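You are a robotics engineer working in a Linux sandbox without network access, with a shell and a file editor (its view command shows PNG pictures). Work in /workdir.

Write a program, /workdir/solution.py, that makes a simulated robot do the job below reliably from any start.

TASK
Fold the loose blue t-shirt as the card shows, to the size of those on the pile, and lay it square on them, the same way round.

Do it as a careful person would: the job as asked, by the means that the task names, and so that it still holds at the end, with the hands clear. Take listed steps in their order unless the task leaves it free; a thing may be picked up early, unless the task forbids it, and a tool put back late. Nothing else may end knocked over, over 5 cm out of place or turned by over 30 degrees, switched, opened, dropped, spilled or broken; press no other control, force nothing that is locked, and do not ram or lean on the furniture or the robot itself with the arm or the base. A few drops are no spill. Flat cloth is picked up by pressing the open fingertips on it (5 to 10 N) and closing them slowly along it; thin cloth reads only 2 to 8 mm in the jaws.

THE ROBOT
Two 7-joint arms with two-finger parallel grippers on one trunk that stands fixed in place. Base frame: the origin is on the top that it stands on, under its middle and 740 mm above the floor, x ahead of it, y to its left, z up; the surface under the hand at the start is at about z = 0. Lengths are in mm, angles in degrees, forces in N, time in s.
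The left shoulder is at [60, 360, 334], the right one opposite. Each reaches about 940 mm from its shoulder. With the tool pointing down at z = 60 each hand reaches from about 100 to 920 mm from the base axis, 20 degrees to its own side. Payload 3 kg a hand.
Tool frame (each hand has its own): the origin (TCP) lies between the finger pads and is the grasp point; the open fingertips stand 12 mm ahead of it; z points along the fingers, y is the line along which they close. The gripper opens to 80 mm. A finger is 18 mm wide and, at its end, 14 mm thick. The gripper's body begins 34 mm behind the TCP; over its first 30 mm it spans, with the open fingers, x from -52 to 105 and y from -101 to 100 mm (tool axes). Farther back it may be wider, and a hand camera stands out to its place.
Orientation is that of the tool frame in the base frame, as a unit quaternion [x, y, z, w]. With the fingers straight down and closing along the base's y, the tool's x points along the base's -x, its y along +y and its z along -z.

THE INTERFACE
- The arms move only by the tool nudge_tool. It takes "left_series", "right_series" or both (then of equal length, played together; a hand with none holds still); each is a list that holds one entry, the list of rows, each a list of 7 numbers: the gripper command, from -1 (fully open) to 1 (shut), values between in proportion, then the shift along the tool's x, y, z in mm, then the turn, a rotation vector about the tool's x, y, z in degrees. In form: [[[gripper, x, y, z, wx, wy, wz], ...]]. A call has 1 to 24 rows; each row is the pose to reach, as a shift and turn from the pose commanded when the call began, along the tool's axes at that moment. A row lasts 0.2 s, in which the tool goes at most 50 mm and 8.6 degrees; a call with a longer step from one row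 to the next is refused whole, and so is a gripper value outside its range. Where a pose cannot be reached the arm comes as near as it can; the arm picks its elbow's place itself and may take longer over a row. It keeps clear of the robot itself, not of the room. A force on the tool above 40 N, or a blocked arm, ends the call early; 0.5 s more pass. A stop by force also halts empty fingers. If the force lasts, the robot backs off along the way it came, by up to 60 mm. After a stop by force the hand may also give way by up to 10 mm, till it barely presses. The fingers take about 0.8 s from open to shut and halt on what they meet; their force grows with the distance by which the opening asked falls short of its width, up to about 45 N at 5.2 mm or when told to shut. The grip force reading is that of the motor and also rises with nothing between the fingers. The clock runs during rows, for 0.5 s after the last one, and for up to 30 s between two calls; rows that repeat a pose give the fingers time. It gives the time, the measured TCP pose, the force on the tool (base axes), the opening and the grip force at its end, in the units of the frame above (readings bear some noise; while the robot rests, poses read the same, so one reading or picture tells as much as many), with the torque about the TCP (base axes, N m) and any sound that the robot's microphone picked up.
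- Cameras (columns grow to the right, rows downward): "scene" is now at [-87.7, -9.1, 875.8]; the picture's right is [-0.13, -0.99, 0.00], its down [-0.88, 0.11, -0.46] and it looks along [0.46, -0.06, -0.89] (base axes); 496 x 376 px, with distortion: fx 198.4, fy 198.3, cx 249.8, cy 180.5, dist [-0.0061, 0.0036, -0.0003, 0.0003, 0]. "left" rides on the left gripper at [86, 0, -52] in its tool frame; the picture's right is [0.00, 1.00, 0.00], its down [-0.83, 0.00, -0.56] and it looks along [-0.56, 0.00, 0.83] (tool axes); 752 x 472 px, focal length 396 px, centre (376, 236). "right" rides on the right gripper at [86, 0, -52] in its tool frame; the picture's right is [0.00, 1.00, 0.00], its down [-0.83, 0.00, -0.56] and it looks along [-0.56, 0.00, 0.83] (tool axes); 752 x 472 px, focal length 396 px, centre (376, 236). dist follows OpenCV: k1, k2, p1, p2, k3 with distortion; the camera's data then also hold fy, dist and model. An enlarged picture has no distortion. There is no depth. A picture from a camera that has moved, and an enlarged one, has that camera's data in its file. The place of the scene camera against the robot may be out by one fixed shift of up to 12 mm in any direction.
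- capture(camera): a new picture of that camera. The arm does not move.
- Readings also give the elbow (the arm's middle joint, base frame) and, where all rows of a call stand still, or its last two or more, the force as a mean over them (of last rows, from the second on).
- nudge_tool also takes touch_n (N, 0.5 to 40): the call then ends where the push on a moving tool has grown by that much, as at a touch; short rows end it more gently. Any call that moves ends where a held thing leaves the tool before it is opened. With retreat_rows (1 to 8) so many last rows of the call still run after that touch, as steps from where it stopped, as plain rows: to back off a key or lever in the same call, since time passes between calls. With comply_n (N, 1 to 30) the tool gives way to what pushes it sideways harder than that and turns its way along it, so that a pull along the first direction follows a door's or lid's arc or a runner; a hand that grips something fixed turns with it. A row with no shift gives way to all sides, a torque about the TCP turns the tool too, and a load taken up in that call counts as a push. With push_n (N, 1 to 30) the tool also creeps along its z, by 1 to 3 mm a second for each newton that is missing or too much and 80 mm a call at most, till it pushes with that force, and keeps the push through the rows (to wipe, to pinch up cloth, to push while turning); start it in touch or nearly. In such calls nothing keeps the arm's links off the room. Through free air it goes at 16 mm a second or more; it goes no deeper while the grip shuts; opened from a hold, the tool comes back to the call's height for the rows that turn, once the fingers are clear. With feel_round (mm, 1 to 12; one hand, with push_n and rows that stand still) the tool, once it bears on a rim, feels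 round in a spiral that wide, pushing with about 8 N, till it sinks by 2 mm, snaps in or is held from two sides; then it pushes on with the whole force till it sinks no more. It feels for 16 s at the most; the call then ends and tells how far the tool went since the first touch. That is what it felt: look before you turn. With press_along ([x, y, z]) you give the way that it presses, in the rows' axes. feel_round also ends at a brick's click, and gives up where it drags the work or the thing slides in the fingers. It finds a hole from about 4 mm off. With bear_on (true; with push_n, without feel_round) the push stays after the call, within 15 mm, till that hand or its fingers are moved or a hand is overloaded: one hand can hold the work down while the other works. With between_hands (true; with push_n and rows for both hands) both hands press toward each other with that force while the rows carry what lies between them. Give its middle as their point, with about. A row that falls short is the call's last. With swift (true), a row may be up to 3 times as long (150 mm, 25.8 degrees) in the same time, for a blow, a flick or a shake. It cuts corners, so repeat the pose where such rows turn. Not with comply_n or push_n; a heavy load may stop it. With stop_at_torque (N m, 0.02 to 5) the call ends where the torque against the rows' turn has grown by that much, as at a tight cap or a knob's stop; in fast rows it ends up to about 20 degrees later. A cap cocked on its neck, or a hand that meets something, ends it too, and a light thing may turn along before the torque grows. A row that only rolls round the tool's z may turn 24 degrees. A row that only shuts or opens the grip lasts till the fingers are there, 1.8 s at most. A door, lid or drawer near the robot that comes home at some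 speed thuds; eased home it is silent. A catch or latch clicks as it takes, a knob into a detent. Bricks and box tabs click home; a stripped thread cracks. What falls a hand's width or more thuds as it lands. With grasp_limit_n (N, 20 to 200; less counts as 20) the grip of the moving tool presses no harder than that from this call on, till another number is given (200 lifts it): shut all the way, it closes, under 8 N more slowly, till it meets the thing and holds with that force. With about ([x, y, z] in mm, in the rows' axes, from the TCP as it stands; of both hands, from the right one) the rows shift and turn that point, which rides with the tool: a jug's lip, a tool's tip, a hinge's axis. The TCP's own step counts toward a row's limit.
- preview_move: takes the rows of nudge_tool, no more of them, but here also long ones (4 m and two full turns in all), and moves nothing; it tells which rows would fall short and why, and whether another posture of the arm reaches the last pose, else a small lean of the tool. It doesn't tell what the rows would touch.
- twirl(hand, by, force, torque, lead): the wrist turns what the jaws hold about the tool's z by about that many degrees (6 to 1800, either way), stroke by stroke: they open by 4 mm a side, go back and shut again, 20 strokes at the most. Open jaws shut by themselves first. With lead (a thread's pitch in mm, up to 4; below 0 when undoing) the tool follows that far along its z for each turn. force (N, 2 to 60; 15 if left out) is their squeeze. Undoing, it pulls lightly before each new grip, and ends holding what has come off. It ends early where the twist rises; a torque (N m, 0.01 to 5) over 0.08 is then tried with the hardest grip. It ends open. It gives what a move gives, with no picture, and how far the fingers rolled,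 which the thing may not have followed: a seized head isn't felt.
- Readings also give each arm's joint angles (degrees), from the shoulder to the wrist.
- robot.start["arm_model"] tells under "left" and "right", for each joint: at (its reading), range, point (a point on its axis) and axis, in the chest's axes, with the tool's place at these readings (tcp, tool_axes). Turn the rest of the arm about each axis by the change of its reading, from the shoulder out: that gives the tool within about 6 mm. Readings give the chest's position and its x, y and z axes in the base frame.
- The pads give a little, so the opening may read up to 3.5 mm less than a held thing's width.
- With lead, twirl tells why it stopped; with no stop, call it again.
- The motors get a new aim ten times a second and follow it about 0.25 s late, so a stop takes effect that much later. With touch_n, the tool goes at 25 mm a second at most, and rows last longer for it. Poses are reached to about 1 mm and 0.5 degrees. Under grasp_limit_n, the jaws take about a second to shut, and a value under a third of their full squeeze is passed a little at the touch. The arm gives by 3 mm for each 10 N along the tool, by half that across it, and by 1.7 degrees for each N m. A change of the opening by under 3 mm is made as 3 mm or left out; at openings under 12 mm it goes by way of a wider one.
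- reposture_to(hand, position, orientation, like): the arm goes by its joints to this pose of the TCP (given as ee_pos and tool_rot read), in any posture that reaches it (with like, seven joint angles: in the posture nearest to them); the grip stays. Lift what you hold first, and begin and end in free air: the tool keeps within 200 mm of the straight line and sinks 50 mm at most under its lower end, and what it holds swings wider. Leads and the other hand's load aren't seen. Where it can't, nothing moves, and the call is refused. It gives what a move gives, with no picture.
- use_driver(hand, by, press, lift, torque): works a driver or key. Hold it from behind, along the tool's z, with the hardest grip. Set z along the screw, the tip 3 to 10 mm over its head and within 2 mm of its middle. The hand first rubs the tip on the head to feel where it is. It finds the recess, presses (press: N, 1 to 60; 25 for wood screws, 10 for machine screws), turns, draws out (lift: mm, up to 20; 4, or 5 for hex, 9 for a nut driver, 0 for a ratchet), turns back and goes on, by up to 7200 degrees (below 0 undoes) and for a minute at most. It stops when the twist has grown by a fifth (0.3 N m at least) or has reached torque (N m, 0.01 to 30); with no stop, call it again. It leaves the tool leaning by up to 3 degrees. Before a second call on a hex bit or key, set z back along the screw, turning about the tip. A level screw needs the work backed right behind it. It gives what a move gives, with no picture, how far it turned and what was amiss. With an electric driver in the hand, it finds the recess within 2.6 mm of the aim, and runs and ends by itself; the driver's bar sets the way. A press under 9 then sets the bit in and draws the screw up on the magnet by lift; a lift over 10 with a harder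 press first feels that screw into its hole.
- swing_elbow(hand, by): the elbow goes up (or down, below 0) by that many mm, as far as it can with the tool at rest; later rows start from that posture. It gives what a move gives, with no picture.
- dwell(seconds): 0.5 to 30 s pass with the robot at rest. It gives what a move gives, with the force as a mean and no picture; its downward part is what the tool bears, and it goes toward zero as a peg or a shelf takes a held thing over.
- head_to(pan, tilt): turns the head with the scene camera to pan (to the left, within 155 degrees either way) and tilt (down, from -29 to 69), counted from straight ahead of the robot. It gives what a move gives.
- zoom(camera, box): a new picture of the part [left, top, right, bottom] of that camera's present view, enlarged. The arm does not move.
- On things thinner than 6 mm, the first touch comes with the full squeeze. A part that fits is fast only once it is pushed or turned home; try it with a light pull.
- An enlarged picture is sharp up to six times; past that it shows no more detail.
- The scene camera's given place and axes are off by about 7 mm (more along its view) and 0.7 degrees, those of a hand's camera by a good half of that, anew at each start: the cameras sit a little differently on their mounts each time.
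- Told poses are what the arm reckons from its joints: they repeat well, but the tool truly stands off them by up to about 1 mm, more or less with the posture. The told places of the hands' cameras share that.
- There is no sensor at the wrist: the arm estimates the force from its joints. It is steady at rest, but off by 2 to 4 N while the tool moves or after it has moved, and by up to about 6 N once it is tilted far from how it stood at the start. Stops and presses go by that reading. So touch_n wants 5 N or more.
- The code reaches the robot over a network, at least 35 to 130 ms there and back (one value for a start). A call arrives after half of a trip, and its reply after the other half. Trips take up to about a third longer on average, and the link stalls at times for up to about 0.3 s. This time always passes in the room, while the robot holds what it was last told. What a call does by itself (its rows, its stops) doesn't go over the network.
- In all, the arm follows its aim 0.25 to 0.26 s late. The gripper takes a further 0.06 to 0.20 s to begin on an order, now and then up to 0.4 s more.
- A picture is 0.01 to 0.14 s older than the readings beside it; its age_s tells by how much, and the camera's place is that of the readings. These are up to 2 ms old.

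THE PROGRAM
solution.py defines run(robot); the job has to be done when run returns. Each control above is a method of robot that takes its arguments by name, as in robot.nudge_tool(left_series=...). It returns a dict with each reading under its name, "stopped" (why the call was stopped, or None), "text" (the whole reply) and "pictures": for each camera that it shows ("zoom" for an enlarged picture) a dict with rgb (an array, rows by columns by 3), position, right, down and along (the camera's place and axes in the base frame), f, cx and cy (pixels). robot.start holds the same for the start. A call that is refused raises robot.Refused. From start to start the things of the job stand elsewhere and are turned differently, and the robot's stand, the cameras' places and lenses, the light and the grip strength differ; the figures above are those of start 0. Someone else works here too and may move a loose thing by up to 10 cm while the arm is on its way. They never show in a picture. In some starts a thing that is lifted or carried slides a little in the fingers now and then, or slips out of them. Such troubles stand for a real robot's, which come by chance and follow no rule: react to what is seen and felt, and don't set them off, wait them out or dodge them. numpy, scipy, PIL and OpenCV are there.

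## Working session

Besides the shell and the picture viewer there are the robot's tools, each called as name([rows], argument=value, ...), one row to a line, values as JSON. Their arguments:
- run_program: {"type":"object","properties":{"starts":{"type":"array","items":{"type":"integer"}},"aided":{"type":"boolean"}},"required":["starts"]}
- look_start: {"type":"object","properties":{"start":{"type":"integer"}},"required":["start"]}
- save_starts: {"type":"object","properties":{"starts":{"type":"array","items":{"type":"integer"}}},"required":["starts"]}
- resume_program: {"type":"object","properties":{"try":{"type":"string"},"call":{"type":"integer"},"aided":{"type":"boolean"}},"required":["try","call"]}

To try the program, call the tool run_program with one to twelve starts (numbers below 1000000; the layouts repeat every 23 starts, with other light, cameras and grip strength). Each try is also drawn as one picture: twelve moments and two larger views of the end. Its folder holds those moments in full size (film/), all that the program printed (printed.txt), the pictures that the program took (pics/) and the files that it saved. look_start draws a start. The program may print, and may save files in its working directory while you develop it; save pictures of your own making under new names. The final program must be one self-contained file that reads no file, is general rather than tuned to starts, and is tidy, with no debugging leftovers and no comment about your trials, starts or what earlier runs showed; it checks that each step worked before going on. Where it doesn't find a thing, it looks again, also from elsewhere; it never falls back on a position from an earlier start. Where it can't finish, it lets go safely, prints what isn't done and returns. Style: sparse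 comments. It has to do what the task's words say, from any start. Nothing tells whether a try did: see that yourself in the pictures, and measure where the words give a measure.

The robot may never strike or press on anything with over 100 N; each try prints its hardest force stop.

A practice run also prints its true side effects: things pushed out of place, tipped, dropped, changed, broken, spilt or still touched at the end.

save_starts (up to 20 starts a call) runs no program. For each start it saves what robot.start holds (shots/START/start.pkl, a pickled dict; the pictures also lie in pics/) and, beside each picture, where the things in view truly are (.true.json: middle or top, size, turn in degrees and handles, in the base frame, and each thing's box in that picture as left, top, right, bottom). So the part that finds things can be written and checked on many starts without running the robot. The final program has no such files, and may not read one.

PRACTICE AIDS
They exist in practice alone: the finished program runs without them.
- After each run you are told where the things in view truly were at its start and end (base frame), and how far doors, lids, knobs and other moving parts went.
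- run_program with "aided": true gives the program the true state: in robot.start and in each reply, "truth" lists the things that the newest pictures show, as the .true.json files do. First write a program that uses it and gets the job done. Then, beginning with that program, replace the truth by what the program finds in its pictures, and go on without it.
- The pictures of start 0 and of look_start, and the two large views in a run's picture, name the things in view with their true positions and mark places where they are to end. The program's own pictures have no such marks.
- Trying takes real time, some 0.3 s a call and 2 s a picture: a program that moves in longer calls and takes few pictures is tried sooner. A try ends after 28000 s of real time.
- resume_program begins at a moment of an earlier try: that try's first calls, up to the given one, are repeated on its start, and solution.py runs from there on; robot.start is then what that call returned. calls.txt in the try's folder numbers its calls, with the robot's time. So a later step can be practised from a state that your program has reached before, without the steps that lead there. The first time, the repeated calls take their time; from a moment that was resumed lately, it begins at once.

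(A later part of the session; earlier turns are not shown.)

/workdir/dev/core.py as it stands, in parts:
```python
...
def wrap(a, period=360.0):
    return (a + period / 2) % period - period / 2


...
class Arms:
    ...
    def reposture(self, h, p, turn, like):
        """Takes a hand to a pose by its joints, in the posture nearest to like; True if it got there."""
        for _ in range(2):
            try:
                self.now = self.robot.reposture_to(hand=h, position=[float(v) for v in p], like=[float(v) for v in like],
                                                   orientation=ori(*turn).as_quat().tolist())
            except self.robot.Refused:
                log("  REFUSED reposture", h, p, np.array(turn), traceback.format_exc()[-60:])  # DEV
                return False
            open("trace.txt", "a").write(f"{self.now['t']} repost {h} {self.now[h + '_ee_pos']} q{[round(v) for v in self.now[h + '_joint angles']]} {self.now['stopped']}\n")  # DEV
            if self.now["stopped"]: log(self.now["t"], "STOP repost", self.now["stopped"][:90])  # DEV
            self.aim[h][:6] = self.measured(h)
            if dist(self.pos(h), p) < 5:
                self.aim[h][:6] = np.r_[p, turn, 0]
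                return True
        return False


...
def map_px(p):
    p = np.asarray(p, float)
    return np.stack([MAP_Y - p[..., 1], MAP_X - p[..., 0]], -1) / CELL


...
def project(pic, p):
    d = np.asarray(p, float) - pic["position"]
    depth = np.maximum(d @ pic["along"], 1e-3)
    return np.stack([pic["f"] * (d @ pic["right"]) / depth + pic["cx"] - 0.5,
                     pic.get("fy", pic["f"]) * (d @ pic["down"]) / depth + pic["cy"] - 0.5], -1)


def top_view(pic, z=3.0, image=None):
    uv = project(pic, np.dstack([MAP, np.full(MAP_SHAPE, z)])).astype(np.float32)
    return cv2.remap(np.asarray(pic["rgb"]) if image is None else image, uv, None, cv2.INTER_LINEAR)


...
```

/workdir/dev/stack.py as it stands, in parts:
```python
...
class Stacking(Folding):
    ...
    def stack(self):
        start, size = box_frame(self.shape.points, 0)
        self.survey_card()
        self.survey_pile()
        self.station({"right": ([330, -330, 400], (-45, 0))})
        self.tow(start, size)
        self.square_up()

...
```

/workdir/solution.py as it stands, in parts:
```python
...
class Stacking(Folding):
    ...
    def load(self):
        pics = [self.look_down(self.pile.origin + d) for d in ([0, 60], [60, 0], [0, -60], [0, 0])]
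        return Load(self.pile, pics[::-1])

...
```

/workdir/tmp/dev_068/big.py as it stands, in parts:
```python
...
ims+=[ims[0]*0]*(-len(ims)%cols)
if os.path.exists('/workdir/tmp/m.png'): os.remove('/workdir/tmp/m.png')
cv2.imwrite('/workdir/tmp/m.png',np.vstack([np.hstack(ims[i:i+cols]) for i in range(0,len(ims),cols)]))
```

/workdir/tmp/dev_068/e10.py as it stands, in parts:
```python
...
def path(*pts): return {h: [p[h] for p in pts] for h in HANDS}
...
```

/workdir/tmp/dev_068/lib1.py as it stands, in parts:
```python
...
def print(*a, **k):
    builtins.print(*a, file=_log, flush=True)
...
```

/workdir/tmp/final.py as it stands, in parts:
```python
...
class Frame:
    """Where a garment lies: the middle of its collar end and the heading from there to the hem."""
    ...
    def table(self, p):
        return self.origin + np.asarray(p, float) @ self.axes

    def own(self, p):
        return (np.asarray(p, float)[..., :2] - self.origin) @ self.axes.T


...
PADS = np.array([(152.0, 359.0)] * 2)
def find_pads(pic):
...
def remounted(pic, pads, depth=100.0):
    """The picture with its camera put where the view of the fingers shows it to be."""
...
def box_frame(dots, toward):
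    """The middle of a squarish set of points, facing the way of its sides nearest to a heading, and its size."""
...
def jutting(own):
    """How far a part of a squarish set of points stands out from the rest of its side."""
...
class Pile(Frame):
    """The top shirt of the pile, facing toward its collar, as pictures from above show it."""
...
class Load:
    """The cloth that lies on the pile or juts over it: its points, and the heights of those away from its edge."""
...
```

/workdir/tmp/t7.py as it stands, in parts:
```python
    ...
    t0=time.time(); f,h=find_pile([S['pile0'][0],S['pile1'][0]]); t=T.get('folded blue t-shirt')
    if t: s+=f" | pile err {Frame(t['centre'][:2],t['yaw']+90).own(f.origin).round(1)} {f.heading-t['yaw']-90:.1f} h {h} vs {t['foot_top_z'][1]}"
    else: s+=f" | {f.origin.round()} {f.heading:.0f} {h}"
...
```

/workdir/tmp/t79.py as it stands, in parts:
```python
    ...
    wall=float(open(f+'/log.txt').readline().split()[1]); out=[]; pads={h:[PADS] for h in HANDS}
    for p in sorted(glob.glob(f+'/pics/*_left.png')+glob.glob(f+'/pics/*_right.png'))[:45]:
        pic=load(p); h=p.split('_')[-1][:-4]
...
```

run_program(starts=[1035,1036,1037,1038,1039,1040,1041,1042,1043,1044,1045,1046])

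```text
start 1035: the program ran to its end; ended at 1184 s after 670 calls; force stops 0; side effects: none; picture: runs/071_start1035/film.png
truly, at the start (base frame, mm): blue t-shirt middle [185.0, -132.0, 26.0], its own corners (two of the hem, then the upper outer ends) [[127.0, -147.0, 6.0], [159.0, -104.0, 2.0], [190.0, -166.0, 1.0], [203.0, 13.0, 7.0]], the middle of its top edge [229.0, -99.0, 2.0], 21% lying open; folding card middle [467.0, -567.0, 133.0], turned -100.0 degrees
truly, at the end (base frame, mm): blue t-shirt middle [9.0, -596.0, 73.0], its own corners (two of the hem, then the upper outer ends) [[147.0, -573.0, 67.0], [138.0, -649.0, 75.0], [-21.0, -703.0, 68.0], [-44.0, -514.0, 71.0]], the middle of its top edge [109.0, -590.0, 77.0], 29% lying open
Done: the shirt lies folded and square on the pile.

start 1036: the program ran to its end; ended at 264 s after 150 calls; force stops 0; side effects: none; picture: runs/071_start1036/film.png
truly, at the start (base frame, mm): blue t-shirt middle [180.0, -105.0, 26.0], its own corners (two of the hem, then the upper outer ends) [[121.0, -112.0, 6.0], [159.0, -74.0, 2.0], [181.0, -140.0, 1.0], [219.0, 36.0, 7.0]], the middle of its top edge [229.0, -79.0, 2.0], 20% lying open; folding card middle [557.0, -654.0, 133.0], turned -104.0 degrees; folded blue t-shirt middle [181.0, -579.0, 52.0], turned -71.0 degrees
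truly, at the end (base frame, mm): blue t-shirt middle [163.0, -585.0, 75.0], its own corners (two of the hem, then the upper outer ends) [[279.0, -495.0, 73.0], [307.0, -578.0, 77.0], [148.0, -693.0, 76.0], [77.0, -558.0, 76.0]], the middle of its top edge [254.0, -539.0, 69.0], 28% lying open; folded blue t-shirt middle [181.0, -579.0, 52.0], turned -71.0 degrees
Done: the shirt lies folded and square on the pile.

start 1037: the program ran to its end; ended at 251 s after 152 calls; force stops 0; side effects: none; picture: runs/071_start1037/film.png
truly, at the start (base frame, mm): blue t-shirt middle [162.0, -129.0, 26.0], its own corners (two of the hem, then the upper outer ends) [[120.0, -173.0, 6.0], [126.0, -119.0, 2.0], [184.0, -156.0, 1.0], [101.0, 4.0, 7.0]], the middle of its top edge [183.0, -78.0, 2.0], 20% lying open; folding card middle [561.0, -699.0, 133.0], turned -85.0 degrees; folded blue t-shirt middle [196.0, -602.0, 52.0], turned -115.0 degrees; folded blue t-shirt middle [203.0, -606.0, 31.0], turned -114.0 degrees
truly, at the end (base frame, mm): blue t-shirt middle [177.0, -597.0, 75.0], its own corners (two of the hem, then the upper outer ends) [[304.0, -634.0, 70.0], [278.0, -702.0, 74.0], [117.0, -645.0, 71.0], [165.0, -512.0, 71.0]], the middle of its top edge [266.0, -646.0, 68.0], 29% lying open; folded blue t-shirt middle [196.0, -602.0, 52.0], turned -115.0 degrees
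Done: the shirt lies folded and square on the pile.

start 1038: the program ran to its end; ended at 260 s after 155 calls; force stops 0; side effects: none; picture: runs/071_start1038/film.png
truly, at the start (base frame, mm): blue t-shirt middle [170.0, -114.0, 26.0], its own corners (two of the hem, then the upper outer ends) [[118.0, -143.0, 6.0], [140.0, -94.0, 2.0], [184.0, -147.0, 1.0], [155.0, 31.0, 7.0]], the middle of its top edge [207.0, -72.0, 2.0], 20% lying open; folding card middle [517.0, -724.0, 133.0], turned -96.0 degrees; folded blue t-shirt middle [148.0, -587.0, 10.0], turned -104.0 degrees
truly, at the end (base frame, mm): blue t-shirt middle [136.0, -578.0, 74.0], its own corners (two of the hem, then the upper outer ends) [[272.0, -580.0, 72.0], [251.0, -649.0, 80.0], [84.0, -645.0, 71.0], [92.0, -513.0, 71.0]], the middle of its top edge [236.0, -610.0, 68.0], 29% lying open; folded blue t-shirt middle [145.0, -583.0, 52.0], turned -103.0 degrees
Done: the shirt lies folded and square on the pile.

start 1039: the program ran to its end; ended at 1094 s after 583 calls; force stops 0; side effects: none; picture: runs/071_start1039/film.png
truly, at the start (base frame, mm): blue t-shirt middle [244.0, -152.0, 26.0], its own corners (two of the hem, then the upper outer ends) [[192.0, -182.0, 6.0], [212.0, -132.0, 2.0], [258.0, -184.0, 1.0], [223.0, -8.0, 7.0]], the middle of its top edge [278.0, -109.0, 2.0], 21% lying open; folding card middle [510.0, -578.0, 133.0], turned -101.0 degrees; folded blue t-shirt middle [178.0, -621.0, 52.0], turned -86.0 degrees; folded blue t-shirt middle [191.0, -618.0, 31.0], turned -85.0 degrees
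truly, at the end (base frame, mm): blue t-shirt middle [178.0, -634.0, 74.0], its own corners (two of the hem, then the upper outer ends) [[306.0, -612.0, 73.0], [297.0, -675.0, 76.0], [148.0, -710.0, 72.0], [142.0, -576.0, 84.0]], the middle of its top edge [292.0, -622.0, 76.0], 27% lying open; folded blue t-shirt middle [178.0, -621.0, 52.0], turned -86.0 degrees
Done: the shirt lies folded and square on the pile.

start 1040: the program ran to its end; ended at 314 s after 173 calls; force stops 0; side effects: none; picture: runs/071_start1040/film.png
truly, at the start (base frame, mm): blue t-shirt middle [238.0, -140.0, 26.0], its own corners (two of the hem, then the upper outer ends) [[182.0, -161.0, 6.0], [211.0, -115.0, 2.0], [247.0, -174.0, 1.0], [243.0, 6.0, 7.0]], the middle of its top edge [280.0, -104.0, 2.0], 20% lying open; folding card middle [504.0, -673.0, 133.0], turned -81.0 degrees; folded blue t-shirt middle [164.0, -570.0, 52.0], turned -72.0 degrees; folded blue t-shirt middle [175.0, -566.0, 31.0], turned -71.0 degrees
truly, at the end (base frame, mm): blue t-shirt middle [145.0, -578.0, 75.0], its own corners (two of the hem, then the upper outer ends) [[262.0, -499.0, 70.0], [281.0, -586.0, 82.0], [136.0, -646.0, 79.0], [94.0, -549.0, 71.0]], the middle of its top edge [236.0, -530.0, 68.0], 28% lying open; folded blue t-shirt middle [164.0, -570.0, 52.0], turned -72.0 degrees
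Done: the shirt lies folded and square on the pile.

start 1041: the program ran to its end; ended at 380 s after 225 calls; force stops 0; side effects: none; picture: runs/071_start1041/film.png
truly, at the start (base frame, mm): blue t-shirt middle [225.0, -174.0, 26.0], its own corners (two of the hem, then the upper outer ends) [[166.0, -184.0, 6.0], [202.0, -144.0, 2.0], [227.0, -209.0, 1.0], [255.0, -31.0, 7.0]], the middle of its top edge [272.0, -145.0, 2.0], 20% lying open; folding card middle [481.0, -546.0, 133.0], turned -95.0 degrees; folded blue t-shirt middle [186.0, -565.0, 52.0], turned -97.0 degrees
truly, at the end (base frame, mm): blue t-shirt middle [174.0, -567.0, 75.0], its own corners (two of the hem, then the upper outer ends) [[312.0, -547.0, 70.0], [303.0, -626.0, 71.0], [122.0, -605.0, 71.0], [137.0, -517.0, 71.0]], the middle of its top edge [277.0, -588.0, 68.0], 27% lying open; folded blue t-shirt middle [186.0, -565.0, 52.0], turned -97.0 degrees
Done: the shirt lies folded and square on the pile.

start 1042: the program ran to its end; ended at 303 s after 174 calls; force stops 0; side effects: none; picture: runs/071_start1042/film.png
truly, at the start (base frame, mm): blue t-shirt middle [217.0, -97.0, 26.0], its own corners (two of the hem, then the upper outer ends) [[157.0, -95.0, 6.0], [201.0, -64.0, 2.0], [212.0, -132.0, 1.0], [277.0, 36.0, 7.0]], the middle of its top edge [269.0, -79.0, 2.0], 20% lying open; folding card middle [458.0, -596.0, 133.0], turned -72.0 degrees; folded blue t-shirt middle [107.0, -561.0, 10.0], turned -78.0 degrees
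truly, at the end (base frame, mm): blue t-shirt middle [94.0, -581.0, 74.0], its own corners (two of the hem, then the upper outer ends) [[221.0, -523.0, 75.0], [236.0, -594.0, 70.0], [67.0, -672.0, 71.0], [26.0, -530.0, 72.0]], the middle of its top edge [196.0, -561.0, 68.0], 28% lying open; folded blue t-shirt middle [101.0, -571.0, 52.0], turned -76.0 degrees
Done: the shirt lies folded and square on the pile.

start 1043: the program ran to its end; ended at 328 s after 192 calls; force stops 0; side effects: none; picture: runs/071_start1043/film.png
truly, at the start (base frame, mm): blue t-shirt middle [191.0, -125.0, 26.0], its own corners (two of the hem, then the upper outer ends) [[132.0, -132.0, 6.0], [170.0, -94.0, 2.0], [192.0, -160.0, 1.0], [229.0, 16.0, 7.0]], the middle of its top edge [240.0, -99.0, 2.0], 20% lying open; folding card middle [576.0, -477.0, 133.0], turned -101.0 degrees; folded blue t-shirt middle [156.0, -581.0, 52.0], turned -111.0 degrees
truly, at the end (base frame, mm): blue t-shirt middle [140.0, -579.0, 75.0], its own corners (two of the hem, then the upper outer ends) [[273.0, -600.0, 80.0], [233.0, -673.0, 81.0], [89.0, -639.0, 78.0], [146.0, -532.0, 84.0]], the middle of its top edge [245.0, -612.0, 68.0], 27% lying open; folded blue t-shirt middle [156.0, -581.0, 52.0], turned -112.0 degrees
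Done: the shirt lies folded and square on the pile.

start 1044: the program ran to its end; ended at 262 s after 153 calls; force stops 0; side effects: none; picture: runs/071_start1044/film.png
truly, at the start (base frame, mm): blue t-shirt middle [191.0, -107.0, 26.0], its own corners (two of the hem, then the upper outer ends) [[138.0, -133.0, 6.0], [161.0, -85.0, 2.0], [203.0, -139.0, 1.0], [181.0, 39.0, 7.0]], the middle of its top edge [229.0, -66.0, 2.0], 21% lying open; folding card middle [499.0, -550.0, 133.0], turned -104.0 degrees
truly, at the end (base frame, mm): blue t-shirt middle [28.0, -622.0, 74.0], its own corners (two of the hem, then the upper outer ends) [[173.0, -590.0, 70.0], [159.0, -687.0, 74.0], [-9.0, -678.0, 71.0], [-31.0, -552.0, 71.0]], the middle of its top edge [128.0, -638.0, 70.0], 29% lying open; folded blue t-shirt middle [32.0, -621.0, 52.0], turned -96.0 degrees
Done: the shirt lies folded and square on the pile.

start 1045: the program ran to its end; ended at 317 s after 176 calls; force stops 0; side effects: none; picture: runs/071_start1045/film.png
truly, at the start (base frame, mm): blue t-shirt middle [167.0, -121.0, 26.0], its own corners (two of the hem, then the upper outer ends) [[113.0, -146.0, 6.0], [137.0, -98.0, 2.0], [178.0, -154.0, 1.0], [159.0, 25.0, 7.0]], the middle of its top edge [205.0, -81.0, 2.0], 20% lying open; folding card middle [598.0, -687.0, 133.0], turned -92.0 degrees; folded blue t-shirt middle [262.0, -539.0, 52.0], turned -75.0 degrees; folded blue t-shirt middle [274.0, -533.0, 31.0], turned -74.0 degrees; folded blue t-shirt middle [267.0, -530.0, 10.0], turned -77.0 degrees
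truly, at the end (base frame, mm): blue t-shirt middle [256.0, -539.0, 74.0], its own corners (two of the hem, then the upper outer ends) [[373.0, -476.0, 74.0], [393.0, -565.0, 72.0], [241.0, -618.0, 78.0], [177.0, -480.0, 71.0]], the middle of its top edge [362.0, -503.0, 69.0], 28% lying open; folded blue t-shirt middle [262.0, -540.0, 52.0], turned -75.0 degrees
Done: the shirt lies folded and square on the pile.

start 1046: the program ran to its end; ended at 332 s after 199 calls; force stops 0; side effects: none; picture: runs/071_start1046/film.png
truly, at the start (base frame, mm): blue t-shirt middle [181.0, -12.0, 26.0], its own corners (two of the hem, then the upper outer ends) [[133.0, -46.0, 6.0], [148.0, 5.0, 2.0], [198.0, -42.0, 1.0], [148.0, 130.0, 7.0]], the middle of its top edge [212.0, 34.0, 2.0], 20% lying open; folding card middle [478.0, -441.0, 133.0], turned -94.0 degrees; folded blue t-shirt middle [121.0, -580.0, 52.0], turned -103.0 degrees; folded blue t-shirt middle [124.0, -583.0, 10.0], turned -104.0 degrees
truly, at the end (base frame, mm): blue t-shirt middle [118.0, -578.0, 74.0], its own corners (two of the hem, then the upper outer ends) [[256.0, -582.0, 65.0], [228.0, -669.0, 75.0], [61.0, -675.0, 71.0], [91.0, -498.0, 71.0]], the middle of its top edge [224.0, -605.0, 69.0], 29% lying open; folded blue t-shirt middle [121.0, -580.0, 52.0], turned -103.0 degrees
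Done: the shirt lies folded and square on the pile.
```

```bash
cd /workdir; cp solution.py tmp/solution_071.py; ls runs/071_start1036; ls runs/071_start1036/pics | tail -14; grep -h "^pile" runs/068_start138/log.txt runs/06*_start*/log.txt | head -3; python - <<'EOF'
import json,glob
for f in glob.glob('shots/0/**/*.true.json',recursive=True): 
    d=json.load(open(f)); print(f,[(t['name'],t.get('centre'),t.get('yaw')) for t in (d if isinstance(d,list) else d.get('things',[])) if 'folded' in t['name']])
EOF
grep -h "END" runs/0*_start{0,23,46,69,92,115}/log.txt 2>/dev/null | grep "(\[" | tail -2; grep -h "^pile" runs/0*_start{0,23,46,69,92,115,138}/log.txt 2>/dev/null | tail -5
```

```text
calls.txt
film
film.png
pics
printed.txt
solution.py
154_right.json
154_right.png
157_right.json
157_right.png
162_right.json
162_right.png
173_right.json
173_right.png
177_right.json
177_right.png
180_right.json
180_right.png
183_right.json
183_right.png
pile [22.2, -592.2] -1.09 62.0 []
pile [18.7, -594.0] -0.85 63.0 []
pile [191.5, -601.8] -26.36 62.0 [([195.0, -602.0, 52.0], -25.0)]
shots/0/pics/000_scene.true.json [('folded blue t-shirt', [20.0, -588.0, 10.0], -93.0)]
shots/0/pics/000_right.true.json [('folded blue t-shirt', [20.0, -588.0, 10.0], -93.0)]
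shots/0/pics/000_left.true.json [('folded blue t-shirt', [20.0, -588.0, 10.0], -93.0)]
pile [23.1, -594.3] -1.42 61.0 []
pile [22.3, -591.9] -0.97 61.0 []
pile [18.7, -594.0] -0.85 63.0 []
pile [22.2, -592.2] -1.09 62.0 []
```

```bash
cd /workdir; cat > dev/verify.py <<'EOF'
"""usage: verify.py runs/NNN_start* ; draws the true pile box on the last overhead picture and measures against it"""
import sys, json, glob, runpy, numpy as np, cv2
G = runpy.run_path('/workdir/tmp/solution_071.py'); globals().update({k: v for k, v in G.items() if not k.startswith('__')})
TRUE = {0: (18, -590, -91), 1: (181, -579, -71), 2: (196, -602, -115), 3: (145, -583, -103), 4: (178, -621, -86), 5: (164, -570, -72), 6: (186, -565, -97), 7: (101, -571, -76),
        8: (156, -581, -112), 9: (32, -621, -96), 10: (262, -540, -75), 11: (121, -580, -103), 12: (52, -650, -109), 13: (99, -588, -80), 14: (185, -584, -77), 15: (104, -620, -81),
        16: (110, -585, -88), 17: (145, -617, -97), 18: (63, -584, -86), 19: (155, -707, -71), 20: (167, -591, -93), 21: (159, -588, -108), 22: (258, -662, -81)}
def load(path):
    d = json.load(open(path[:-4] + '.json')); d = d.get('camera', d) if 'position' not in d else d
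    pic = {k: (np.array(v) if isinstance(v, list) else v) for k, v in d.items()}; pic['rgb'] = cv2.imread(path)[:, :, ::-1].copy(); return pic
ims = []
for f in sys.argv[1:]:
    s = int(f.split('start')[1]); x, y, yaw = TRUE[s % 23]; T = Frame((x, y), yaw + 90)
    P = [load(p) for p in sorted(glob.glob(f + '/pics/*_right.png'))]; pads = np.median([PADS] + [find_pads(p) for p in P if p['position'][2] > 300], 0); P = [remounted(p, pads) for p in P]
    k = max(i for i, p in enumerate(P) if p['position'][2] < 250 and p['position'][1] > -400)
    pile = Pile(P[k - 2:k]); L = Load(pile, P[-4:][::-1]); F, size = box_frame(L.dots, T.heading); up = L.heights - np.median(L.heights); own = T.own(L.dots)
    print(s, 'pile err', T.own(pile.origin).round(), round(wrap(pile.heading - T.heading), 1), '| mid', T.own(F.origin).round(), 'rot', round(F.heading - T.heading, 1), 'size', size.round(),
          'edges', (np.r_[-own.min(0), own.max(0)] - np.tile([107.5, 122], 2)).round(), 'jut', round(jutting(F.own(L.dots))), 'up', round(up.max()))
    K = 1.05; g = np.stack(np.meshgrid(np.arange(150, -150, -1 / K), np.arange(160, -160, -1 / K)), -1); pic = P[-1]
    im = cv2.remap(pic['rgb'], project(pic, np.dstack([T.table(g), np.full(g.shape[:2], 76.)])).astype(np.float32), None, cv2.INTER_CUBIC)[:, :, ::-1].copy()
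    im = cv2.convertScaleAbs(im, alpha=160 / np.median(im[70:130, 80:230, 0]))
    cv2.rectangle(im, (int((150 - 107.5) * K), int((160 - 122) * K)), (int((150 + 107.5) * K), int((160 + 122) * K)), (0, 0, 255), 1); cv2.putText(im, str(s), (3, 16), 0, 0.6, (0, 0, 0), 2); ims.append(im)
while len(ims) % 6: ims.append(ims[0] * 0)
cv2.imwrite('/workdir/tmp/m.png', np.vstack([np.hstack(ims[i:i + 6]) for i in range(0, len(ims), 6)]))
EOF
python dev/verify.py runs/071_start*; cat runs/071_start1036/printed.txt
```

```text
1035 pile err [-4.  5.] -0.3 | mid [-3.  3.] rot -0.3 size [226. 256.] edges [9. 4. 2. 9.] jut 7 up 9
1036 pile err [-2.  1.] -1.0 | mid [ 6. -1.] rot 1.6 size [215. 244.] edges [-7.  2.  9.  1.] jut 4 up 9
1037 pile err [ 3. -1.] -0.7 | mid [ 3. -8.] rot -0.7 size [216. 246.] edges [-2. 10.  3. -7.] jut 3 up 10
1038 pile err [-2.  2.] -0.8 | mid [5. 4.] rot -0.8 size [222. 244.] edges [-1. -3.  8.  4.] jut 4 up 6
1039 pile err [-5.  3.] -1.0 | mid [-11.  11.] rot -2.9 size [215. 236.] edges [ 13. -11. -14.  10.] jut 7 up 8
1040 pile err [-3. -1.] -0.5 | mid [ 0. -9.] rot 3.7 size [214. 247.] edges [  1.   9.   7. -11.] jut 4 up 10
1041 pile err [-5.  5.] -0.7 | mid [-6.  5.] rot 1.7 size [215. 246.] edges [ 4. -6. -3.  8.] jut 8 up 9
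1042 pile err [-4.  3.] -0.7 | mid [-8.  4.] rot -0.7 size [212. 246.] edges [  7.  -2. -10.   5.] jut 2 up 7
1043 pile err [-3.  1.] -0.6 | mid [-2. -4.] rot 1.7 size [207. 241.] edges [ 0.  2. -3. -7.] jut 4 up 8
1044 pile err [-6.  1.] -0.2 | mid [-3.  9.] rot 0.8 size [219. 248.] edges [ 4. -8.  1. 12.] jut 5 up 10
1045 pile err [0. 3.] -1.3 | mid [6. 8.] rot -1.3 size [220. 236.] edges [ -4. -10.   7.   5.] jut 4 up 8
1046 pile err [-1.  2.] 0.1 | mid [ 1. 10.] rot 1.1 size [218. 239.] edges [  2. -12.   4.   7.] jut 3 up 9
Done: the shirt lies folded and square on the pile.
```

View /workdir/tmp/m.png

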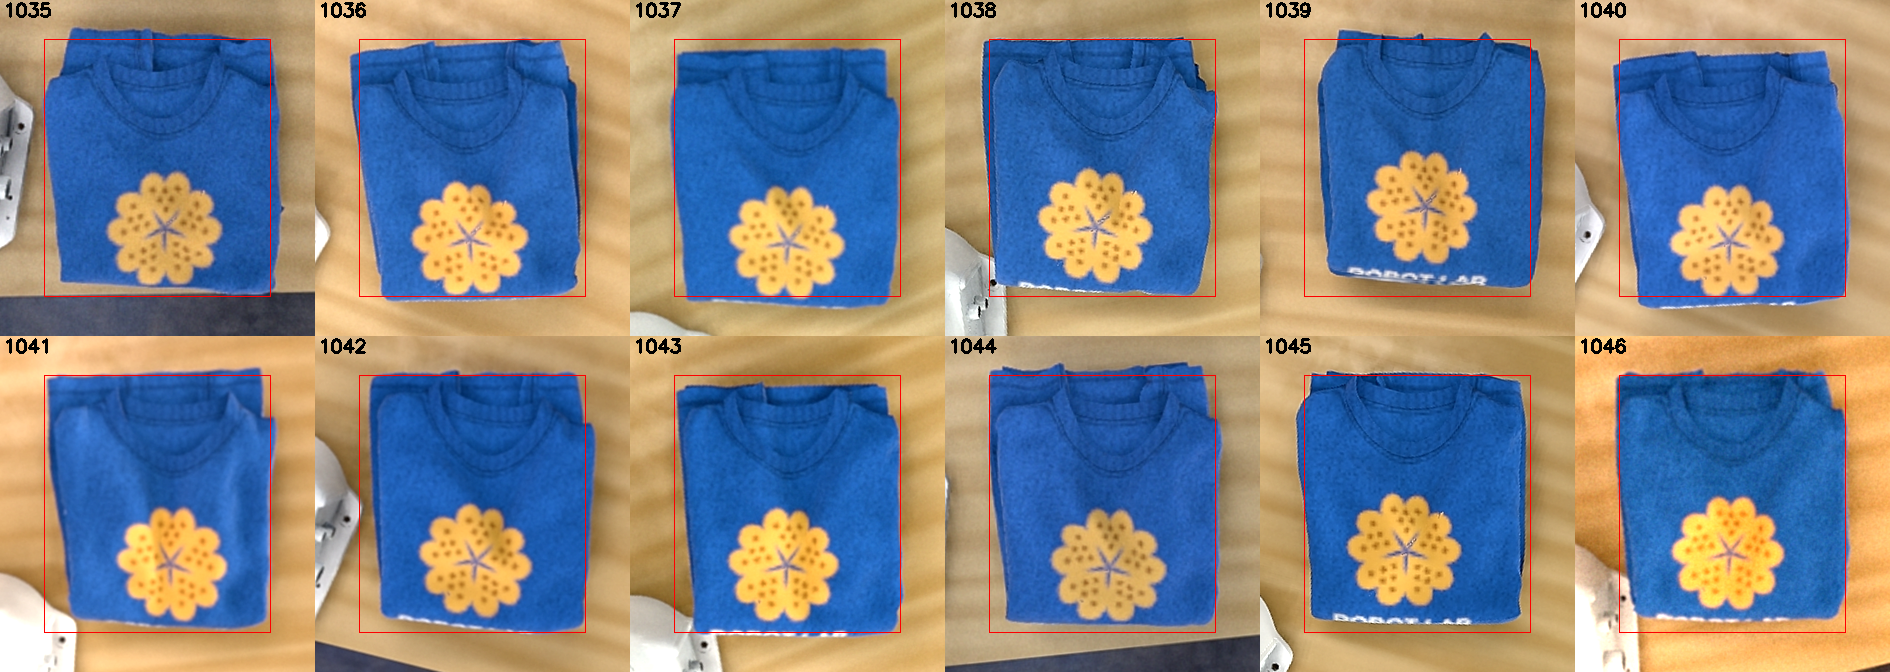

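```bash
cd /workdir; cat > dev/story.py <<'EOF'
import sys, json, glob, runpy, numpy as np, cv2
G = runpy.run_path('/workdir/tmp/solution_071.py'); globals().update({k: v for k, v in G.items() if not k.startswith('__')})
def load(path):
    d = json.load(open(path[:-4] + '.json')); d = d.get('camera', d) if 'position' not in d else d
    pic = {k: (np.array(v) if isinstance(v, list) else v) for k, v in d.items()}; pic['rgb'] = cv2.imread(path)[:, :, ::-1].copy(); return pic
rows = []
for f in sys.argv[1:]:
    ims = []; P = [(p, load(p)) for p in sorted(glob.glob(f + '/pics/*_left.png') + glob.glob(f + '/pics/*_right.png'))[2:]]
    for i, (n, p) in enumerate(P):
        if 'left' in n and p['position'][2] > 550: im = top_view(p)[20:380, 130:490]
        elif 'right' in n and p['position'][1] < -450 and i > 12 and (i + 1 == len(P) or P[i + 1][1]['position'][1] > -400 or abs(P[i + 1][1]['position'][1] - p['position'][1] - 60) < 3 and abs(P[i - 1][1]['position'][1] - p['position'][1] + 60) < 3):
            c, r = map_px([150, p['position'][1]]).astype(int); im = top_view(p, 70)[r - 140:r + 140, c - 140:c + 140]
        else: continue
        im = cv2.resize(im[:, :, ::-1], (158, 158), interpolation=cv2.INTER_AREA); cv2.putText(im, f.split('start')[1] + ' ' + n.split('/')[-1][:4], (2, 12), 0, .4, (255, 255, 255), 1); ims.append(im)
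    while len(ims) % 12: ims.append(ims[0] * 0)
    rows += [np.hstack(ims[i:i + 12]) for i in range(0, len(ims), 12)]
cv2.imwrite('/workdir/tmp/m.png', np.vstack(rows))
EOF
python dev/story.py runs/071_start1035 runs/071_start1039
```

```text
(no output)
```

View /workdir/tmp/m.png

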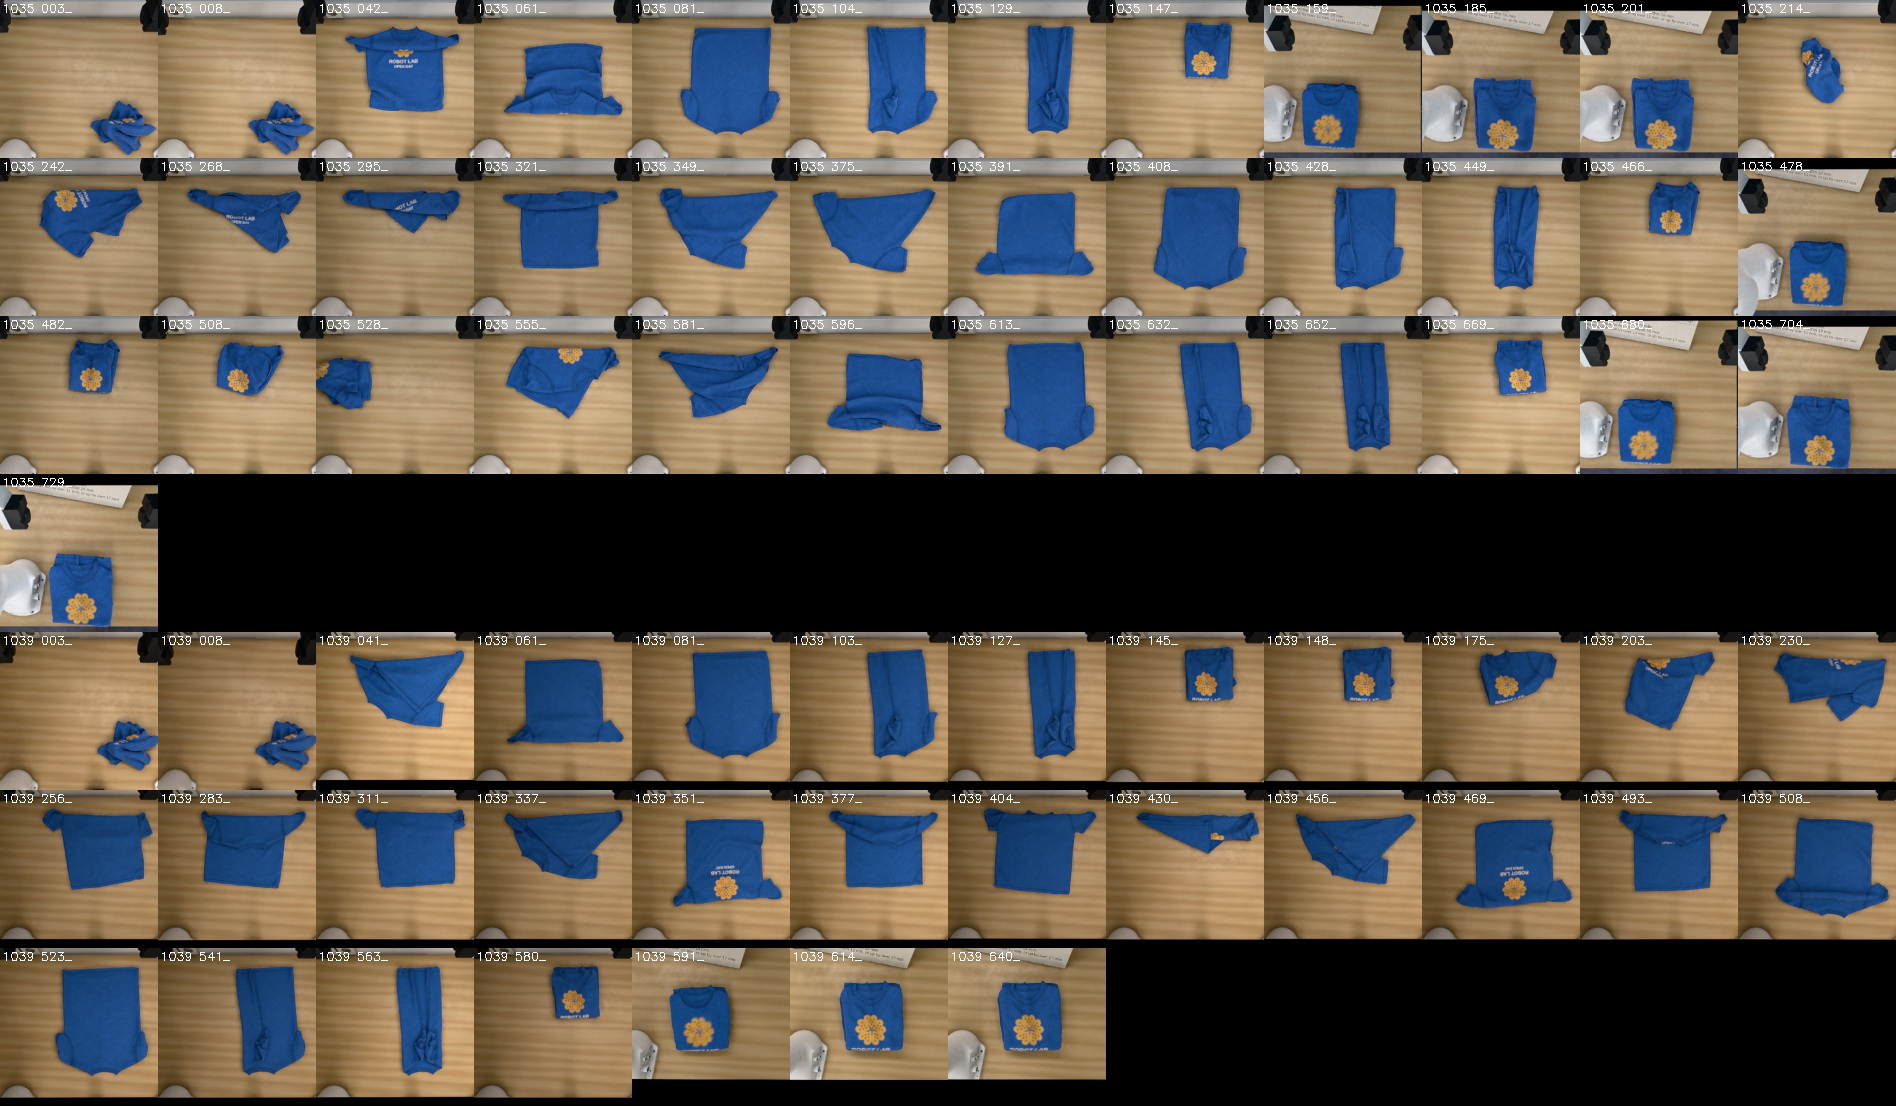

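View /workdir/runs/071_start1043/film.png

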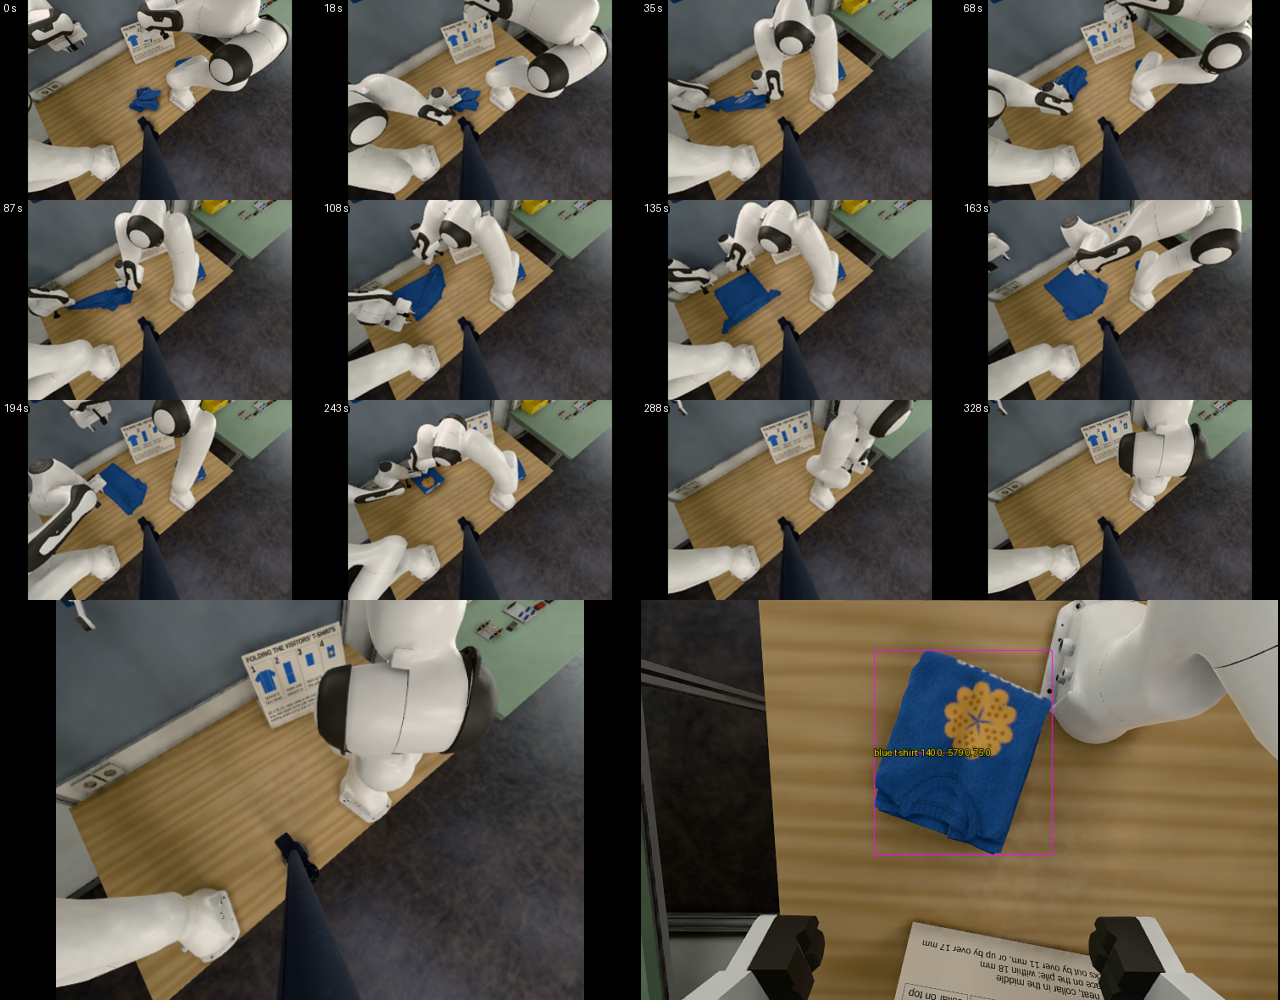

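run_program(starts=[1047,1048,1049,1050,1051,1052,1053,1054,1055,1056,1057])

```text
start 1047: the program ran to its end; ended at 1321 s after 718 calls; force stops 0; side effects: none; picture: runs/072_start1047/film.png
truly, at the start (base frame, mm): blue t-shirt middle [196.0, -117.0, 26.0], its own corners (two of the hem, then the upper outer ends) [[137.0, -122.0, 6.0], [176.0, -86.0, 2.0], [195.0, -152.0, 1.0], [239.0, 23.0, 7.0]], the middle of its top edge [246.0, -93.0, 2.0], 20% lying open; folding card middle [428.0, -698.0, 133.0], turned -110.0 degrees; folded blue t-shirt middle [52.0, -650.0, 52.0], turned -109.0 degrees; folded blue t-shirt middle [60.0, -658.0, 31.0], turned -108.0 degrees; folded blue t-shirt middle [56.0, -649.0, 10.0], turned -111.0 degrees
truly, at the end (base frame, mm): blue t-shirt middle [35.0, -652.0, 74.0], its own corners (two of the hem, then the upper outer ends) [[181.0, -663.0, 67.0], [137.0, -748.0, 85.0], [-16.0, -718.0, 74.0], [-1.0, -558.0, 72.0]], the middle of its top edge [128.0, -683.0, 68.0], 30% lying open; folded blue t-shirt middle [51.0, -650.0, 52.0], turned -109.0 degrees
Done: the shirt lies folded and square on the pile.

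start 1048: the program ran to its end; ended at 857 s after 494 calls; force stops 0; side effects: none; picture: runs/072_start1048/film.png
truly, at the start (base frame, mm): blue t-shirt middle [163.0, -51.0, 26.0], its own corners (two of the hem, then the upper outer ends) [[119.0, -91.0, 6.0], [128.0, -38.0, 2.0], [184.0, -79.0, 1.0], [113.0, 86.0, 7.0]], the middle of its top edge [188.0, -1.0, 2.0], 20% lying open; folding card middle [488.0, -672.0, 133.0], turned -98.0 degrees; folded blue t-shirt middle [99.0, -588.0, 52.0], turned -80.0 degrees
truly, at the end (base frame, mm): blue t-shirt middle [73.0, -587.0, 74.0], its own corners (two of the hem, then the upper outer ends) [[197.0, -530.0, 78.0], [219.0, -619.0, 79.0], [62.0, -640.0, 71.0], [-5.0, -505.0, 76.0]], the middle of its top edge [174.0, -573.0, 68.0], 29% lying open; folded blue t-shirt middle [98.0, -589.0, 52.0], turned -79.0 degrees
Done: the shirt lies folded and square on the pile.

start 1049: the program ran to its end; ended at 355 s after 221 calls; force stops 0; side effects: none; picture: runs/072_start1049/film.png
truly, at the start (base frame, mm): blue t-shirt middle [190.0, -53.0, 26.0], its own corners (two of the hem, then the upper outer ends) [[131.0, -60.0, 6.0], [169.0, -22.0, 2.0], [190.0, -88.0, 1.0], [230.0, 88.0, 7.0]], the middle of its top edge [239.0, -27.0, 2.0], 21% lying open; folding card middle [530.0, -482.0, 133.0], turned -78.0 degrees; folded blue t-shirt middle [185.0, -584.0, 52.0], turned -77.0 degrees
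truly, at the end (base frame, mm): blue t-shirt middle [174.0, -587.0, 74.0], its own corners (two of the hem, then the upper outer ends) [[300.0, -541.0, 77.0], [310.0, -609.0, 75.0], [148.0, -662.0, 76.0], [123.0, -524.0, 73.0]], the middle of its top edge [275.0, -565.0, 74.0], 27% lying open; folded blue t-shirt middle [185.0, -584.0, 52.0], turned -77.0 degrees
Done: the shirt lies folded and square on the pile.

start 1050: the program ran to its end; ended at 300 s after 180 calls; force stops 0; side effects: none; picture: runs/072_start1050/film.png
truly, at the start (base frame, mm): blue t-shirt middle [178.0, -96.0, 26.0], its own corners (two of the hem, then the upper outer ends) [[120.0, -112.0, 6.0], [152.0, -69.0, 2.0], [183.0, -131.0, 1.0], [195.0, 49.0, 7.0]], the middle of its top edge [222.0, -64.0, 2.0], 20% lying open; folding card middle [440.0, -700.0, 133.0], turned -107.0 degrees
truly, at the end (base frame, mm): blue t-shirt middle [89.0, -621.0, 74.0], its own corners (two of the hem, then the upper outer ends) [[216.0, -560.0, 78.0], [231.0, -637.0, 79.0], [47.0, -703.0, 73.0], [35.0, -613.0, 77.0]], the middle of its top edge [187.0, -601.0, 68.0], 28% lying open; folded blue t-shirt middle [104.0, -620.0, 52.0], turned -81.0 degrees
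Done: the shirt lies folded and square on the pile.

start 1051: the program ran to its end; ended at 797 s after 449 calls; force stops 0; side effects: none; picture: runs/072_start1051/film.png
truly, at the start (base frame, mm): blue t-shirt middle [197.0, -96.0, 26.0], its own corners (two of the hem, then the upper outer ends) [[145.0, -126.0, 6.0], [165.0, -76.0, 2.0], [211.0, -128.0, 1.0], [176.0, 48.0, 7.0]], the middle of its top edge [231.0, -53.0, 2.0], 20% lying open; folding card middle [513.0, -591.0, 133.0], turned -95.0 degrees; folded blue t-shirt middle [110.0, -585.0, 52.0], turned -88.0 degrees
truly, at the end (base frame, mm): blue t-shirt middle [99.0, -589.0, 75.0], its own corners (two of the hem, then the upper outer ends) [[224.0, -554.0, 77.0], [227.0, -628.0, 78.0], [91.0, -659.0, 70.0], [33.0, -542.0, 72.0]], the middle of its top edge [208.0, -565.0, 77.0], 27% lying open; folded blue t-shirt middle [110.0, -585.0, 52.0], turned -88.0 degrees
Done: the shirt lies folded and square on the pile.

start 1052: the program ran to its end; ended at 314 s after 175 calls; force stops 0; side effects: none; picture: runs/072_start1052/film.png
truly, at the start (base frame, mm): blue t-shirt middle [189.0, -130.0, 26.0], its own corners (two of the hem, then the upper outer ends) [[144.0, -169.0, 6.0], [154.0, -117.0, 2.0], [209.0, -159.0, 1.0], [141.0, 8.0, 7.0]], the middle of its top edge [215.0, -81.0, 2.0], 20% lying open; folding card middle [566.0, -611.0, 133.0], turned -79.0 degrees; folded blue t-shirt middle [145.0, -617.0, 52.0], turned -97.0 degrees
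truly, at the end (base frame, mm): blue t-shirt middle [129.0, -613.0, 74.0], its own corners (two of the hem, then the upper outer ends) [[266.0, -588.0, 78.0], [265.0, -694.0, 72.0], [70.0, -668.0, 72.0], [80.0, -525.0, 70.0]], the middle of its top edge [227.0, -635.0, 68.0], 29% lying open; folded blue t-shirt middle [144.0, -621.0, 52.0], turned -97.0 degrees
Done: the shirt lies folded and square on the pile.

start 1053: the program ran to its end; ended at 362 s after 196 calls; force stops 0; side effects: none; picture: runs/072_start1053/film.png
truly, at the start (base frame, mm): blue t-shirt middle [189.0, -113.0, 26.0], its own corners (two of the hem, then the upper outer ends) [[137.0, -143.0, 6.0], [157.0, -93.0, 2.0], [203.0, -145.0, 1.0], [169.0, 31.0, 7.0]], the middle of its top edge [224.0, -70.0, 2.0], 20% lying open; folding card middle [524.0, -536.0, 133.0], turned -99.0 degrees; folded blue t-shirt middle [63.0, -584.0, 52.0], turned -86.0 degrees
truly, at the end (base frame, mm): blue t-shirt middle [60.0, -581.0, 75.0], its own corners (two of the hem, then the upper outer ends) [[190.0, -541.0, 77.0], [191.0, -637.0, 70.0], [30.0, -650.0, 79.0], [0.0, -516.0, 75.0]], the middle of its top edge [166.0, -581.0, 74.0], 27% lying open; folded blue t-shirt middle [63.0, -584.0, 52.0], turned -86.0 degrees
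Done: the shirt lies folded and square on the pile.

start 1054: the program ran to its end; ended at 442 s after 254 calls; force stops 0; side effects: none; picture: runs/072_start1054/film.png
truly, at the start (base frame, mm): blue t-shirt middle [181.0, -107.0, 26.0], its own corners (two of the hem, then the upper outer ends) [[121.0, -110.0, 6.0], [162.0, -75.0, 2.0], [178.0, -142.0, 1.0], [229.0, 31.0, 7.0]], the middle of its top edge [231.0, -85.0, 2.0], 20% lying open; folding card middle [572.0, -538.0, 133.0], turned -95.0 degrees; folded blue t-shirt middle [155.0, -707.0, 52.0], turned -71.0 degrees; folded blue t-shirt middle [166.0, -704.0, 31.0], turned -70.0 degrees
truly, at the end (base frame, mm): blue t-shirt middle [152.0, -708.0, 74.0], its own corners (two of the hem, then the upper outer ends) [[270.0, -646.0, 71.0], [294.0, -721.0, 69.0], [133.0, -750.0, 73.0], [97.0, -627.0, 76.0]], the middle of its top edge [256.0, -686.0, 69.0], 29% lying open
Done: the shirt lies folded and square on the pile.

start 1055: the program ran to its end; ended at 276 s after 174 calls; force stops 0; side effects: none; picture: runs/072_start1055/film.png
truly, at the start (base frame, mm): blue t-shirt middle [128.0, -94.0, 26.0], its own corners (two of the hem, then the upper outer ends) [[70.0, -106.0, 6.0], [104.0, -65.0, 2.0], [132.0, -128.0, 1.0], [154.0, 50.0, 7.0]], the middle of its top edge [175.0, -63.0, 2.0], 20% lying open; folding card middle [499.0, -607.0, 133.0], turned -106.0 degrees; folded blue t-shirt middle [167.0, -591.0, 52.0], turned -93.0 degrees
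truly, at the end (base frame, mm): blue t-shirt middle [149.0, -587.0, 74.0], its own corners (two of the hem, then the upper outer ends) [[280.0, -558.0, 76.0], [275.0, -637.0, 76.0], [103.0, -690.0, 78.0], [109.0, -516.0, 80.0]], the middle of its top edge [252.0, -587.0, 68.0], 28% lying open; folded blue t-shirt middle [167.0, -591.0, 52.0], turned -93.0 degrees
Done: the shirt lies folded and square on the pile.

start 1056: the program ran to its end; ended at 319 s after 196 calls; force stops 0; side effects: none; picture: runs/072_start1056/film.png
truly, at the start (base frame, mm): blue t-shirt middle [200.0, -131.0, 26.0], its own corners (two of the hem, then the upper outer ends) [[151.0, -164.0, 6.0], [167.0, -113.0, 2.0], [216.0, -162.0, 1.0], [171.0, 12.0, 7.0]], the middle of its top edge [232.0, -86.0, 2.0], 20% lying open; folding card middle [569.0, -498.0, 133.0], turned -81.0 degrees; folded blue t-shirt middle [159.0, -588.0, 52.0], turned -108.0 degrees
truly, at the end (base frame, mm): blue t-shirt middle [144.0, -580.0, 74.0], its own corners (two of the hem, then the upper outer ends) [[284.0, -590.0, 79.0], [256.0, -653.0, 80.0], [97.0, -628.0, 76.0], [119.0, -520.0, 82.0]], the middle of its top edge [235.0, -613.0, 68.0], 28% lying open; folded blue t-shirt middle [158.0, -589.0, 52.0], turned -108.0 degrees
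Done: the shirt lies folded and square on the pile.

start 1057: the program ran to its end; ended at 324 s after 200 calls; force stops 0; side effects: none; picture: runs/072_start1057/film.png
truly, at the start (base frame, mm): blue t-shirt middle [166.0, -121.0, 26.0], its own corners (two of the hem, then the upper outer ends) [[106.0, -120.0, 6.0], [149.0, -88.0, 2.0], [162.0, -156.0, 1.0], [223.0, 13.0, 7.0]], the middle of its top edge [218.0, -102.0, 2.0], 20% lying open; folded blue t-shirt middle [258.0, -662.0, 52.0], turned -81.0 degrees; folded blue t-shirt middle [270.0, -656.0, 31.0], turned -80.0 degrees; folded blue t-shirt middle [264.0, -652.0, 10.0], turned -82.0 degrees; folding card middle [612.0, -715.0, 133.0], turned -91.0 degrees
truly, at the end (base frame, mm): blue t-shirt middle [246.0, -666.0, 74.0], its own corners (two of the hem, then the upper outer ends) [[381.0, -615.0, 75.0], [393.0, -711.0, 69.0], [216.0, -759.0, 72.0], [212.0, -614.0, 79.0]], the middle of its top edge [352.0, -662.0, 68.0], 30% lying open
Done: the shirt lies folded and square on the pile.
```

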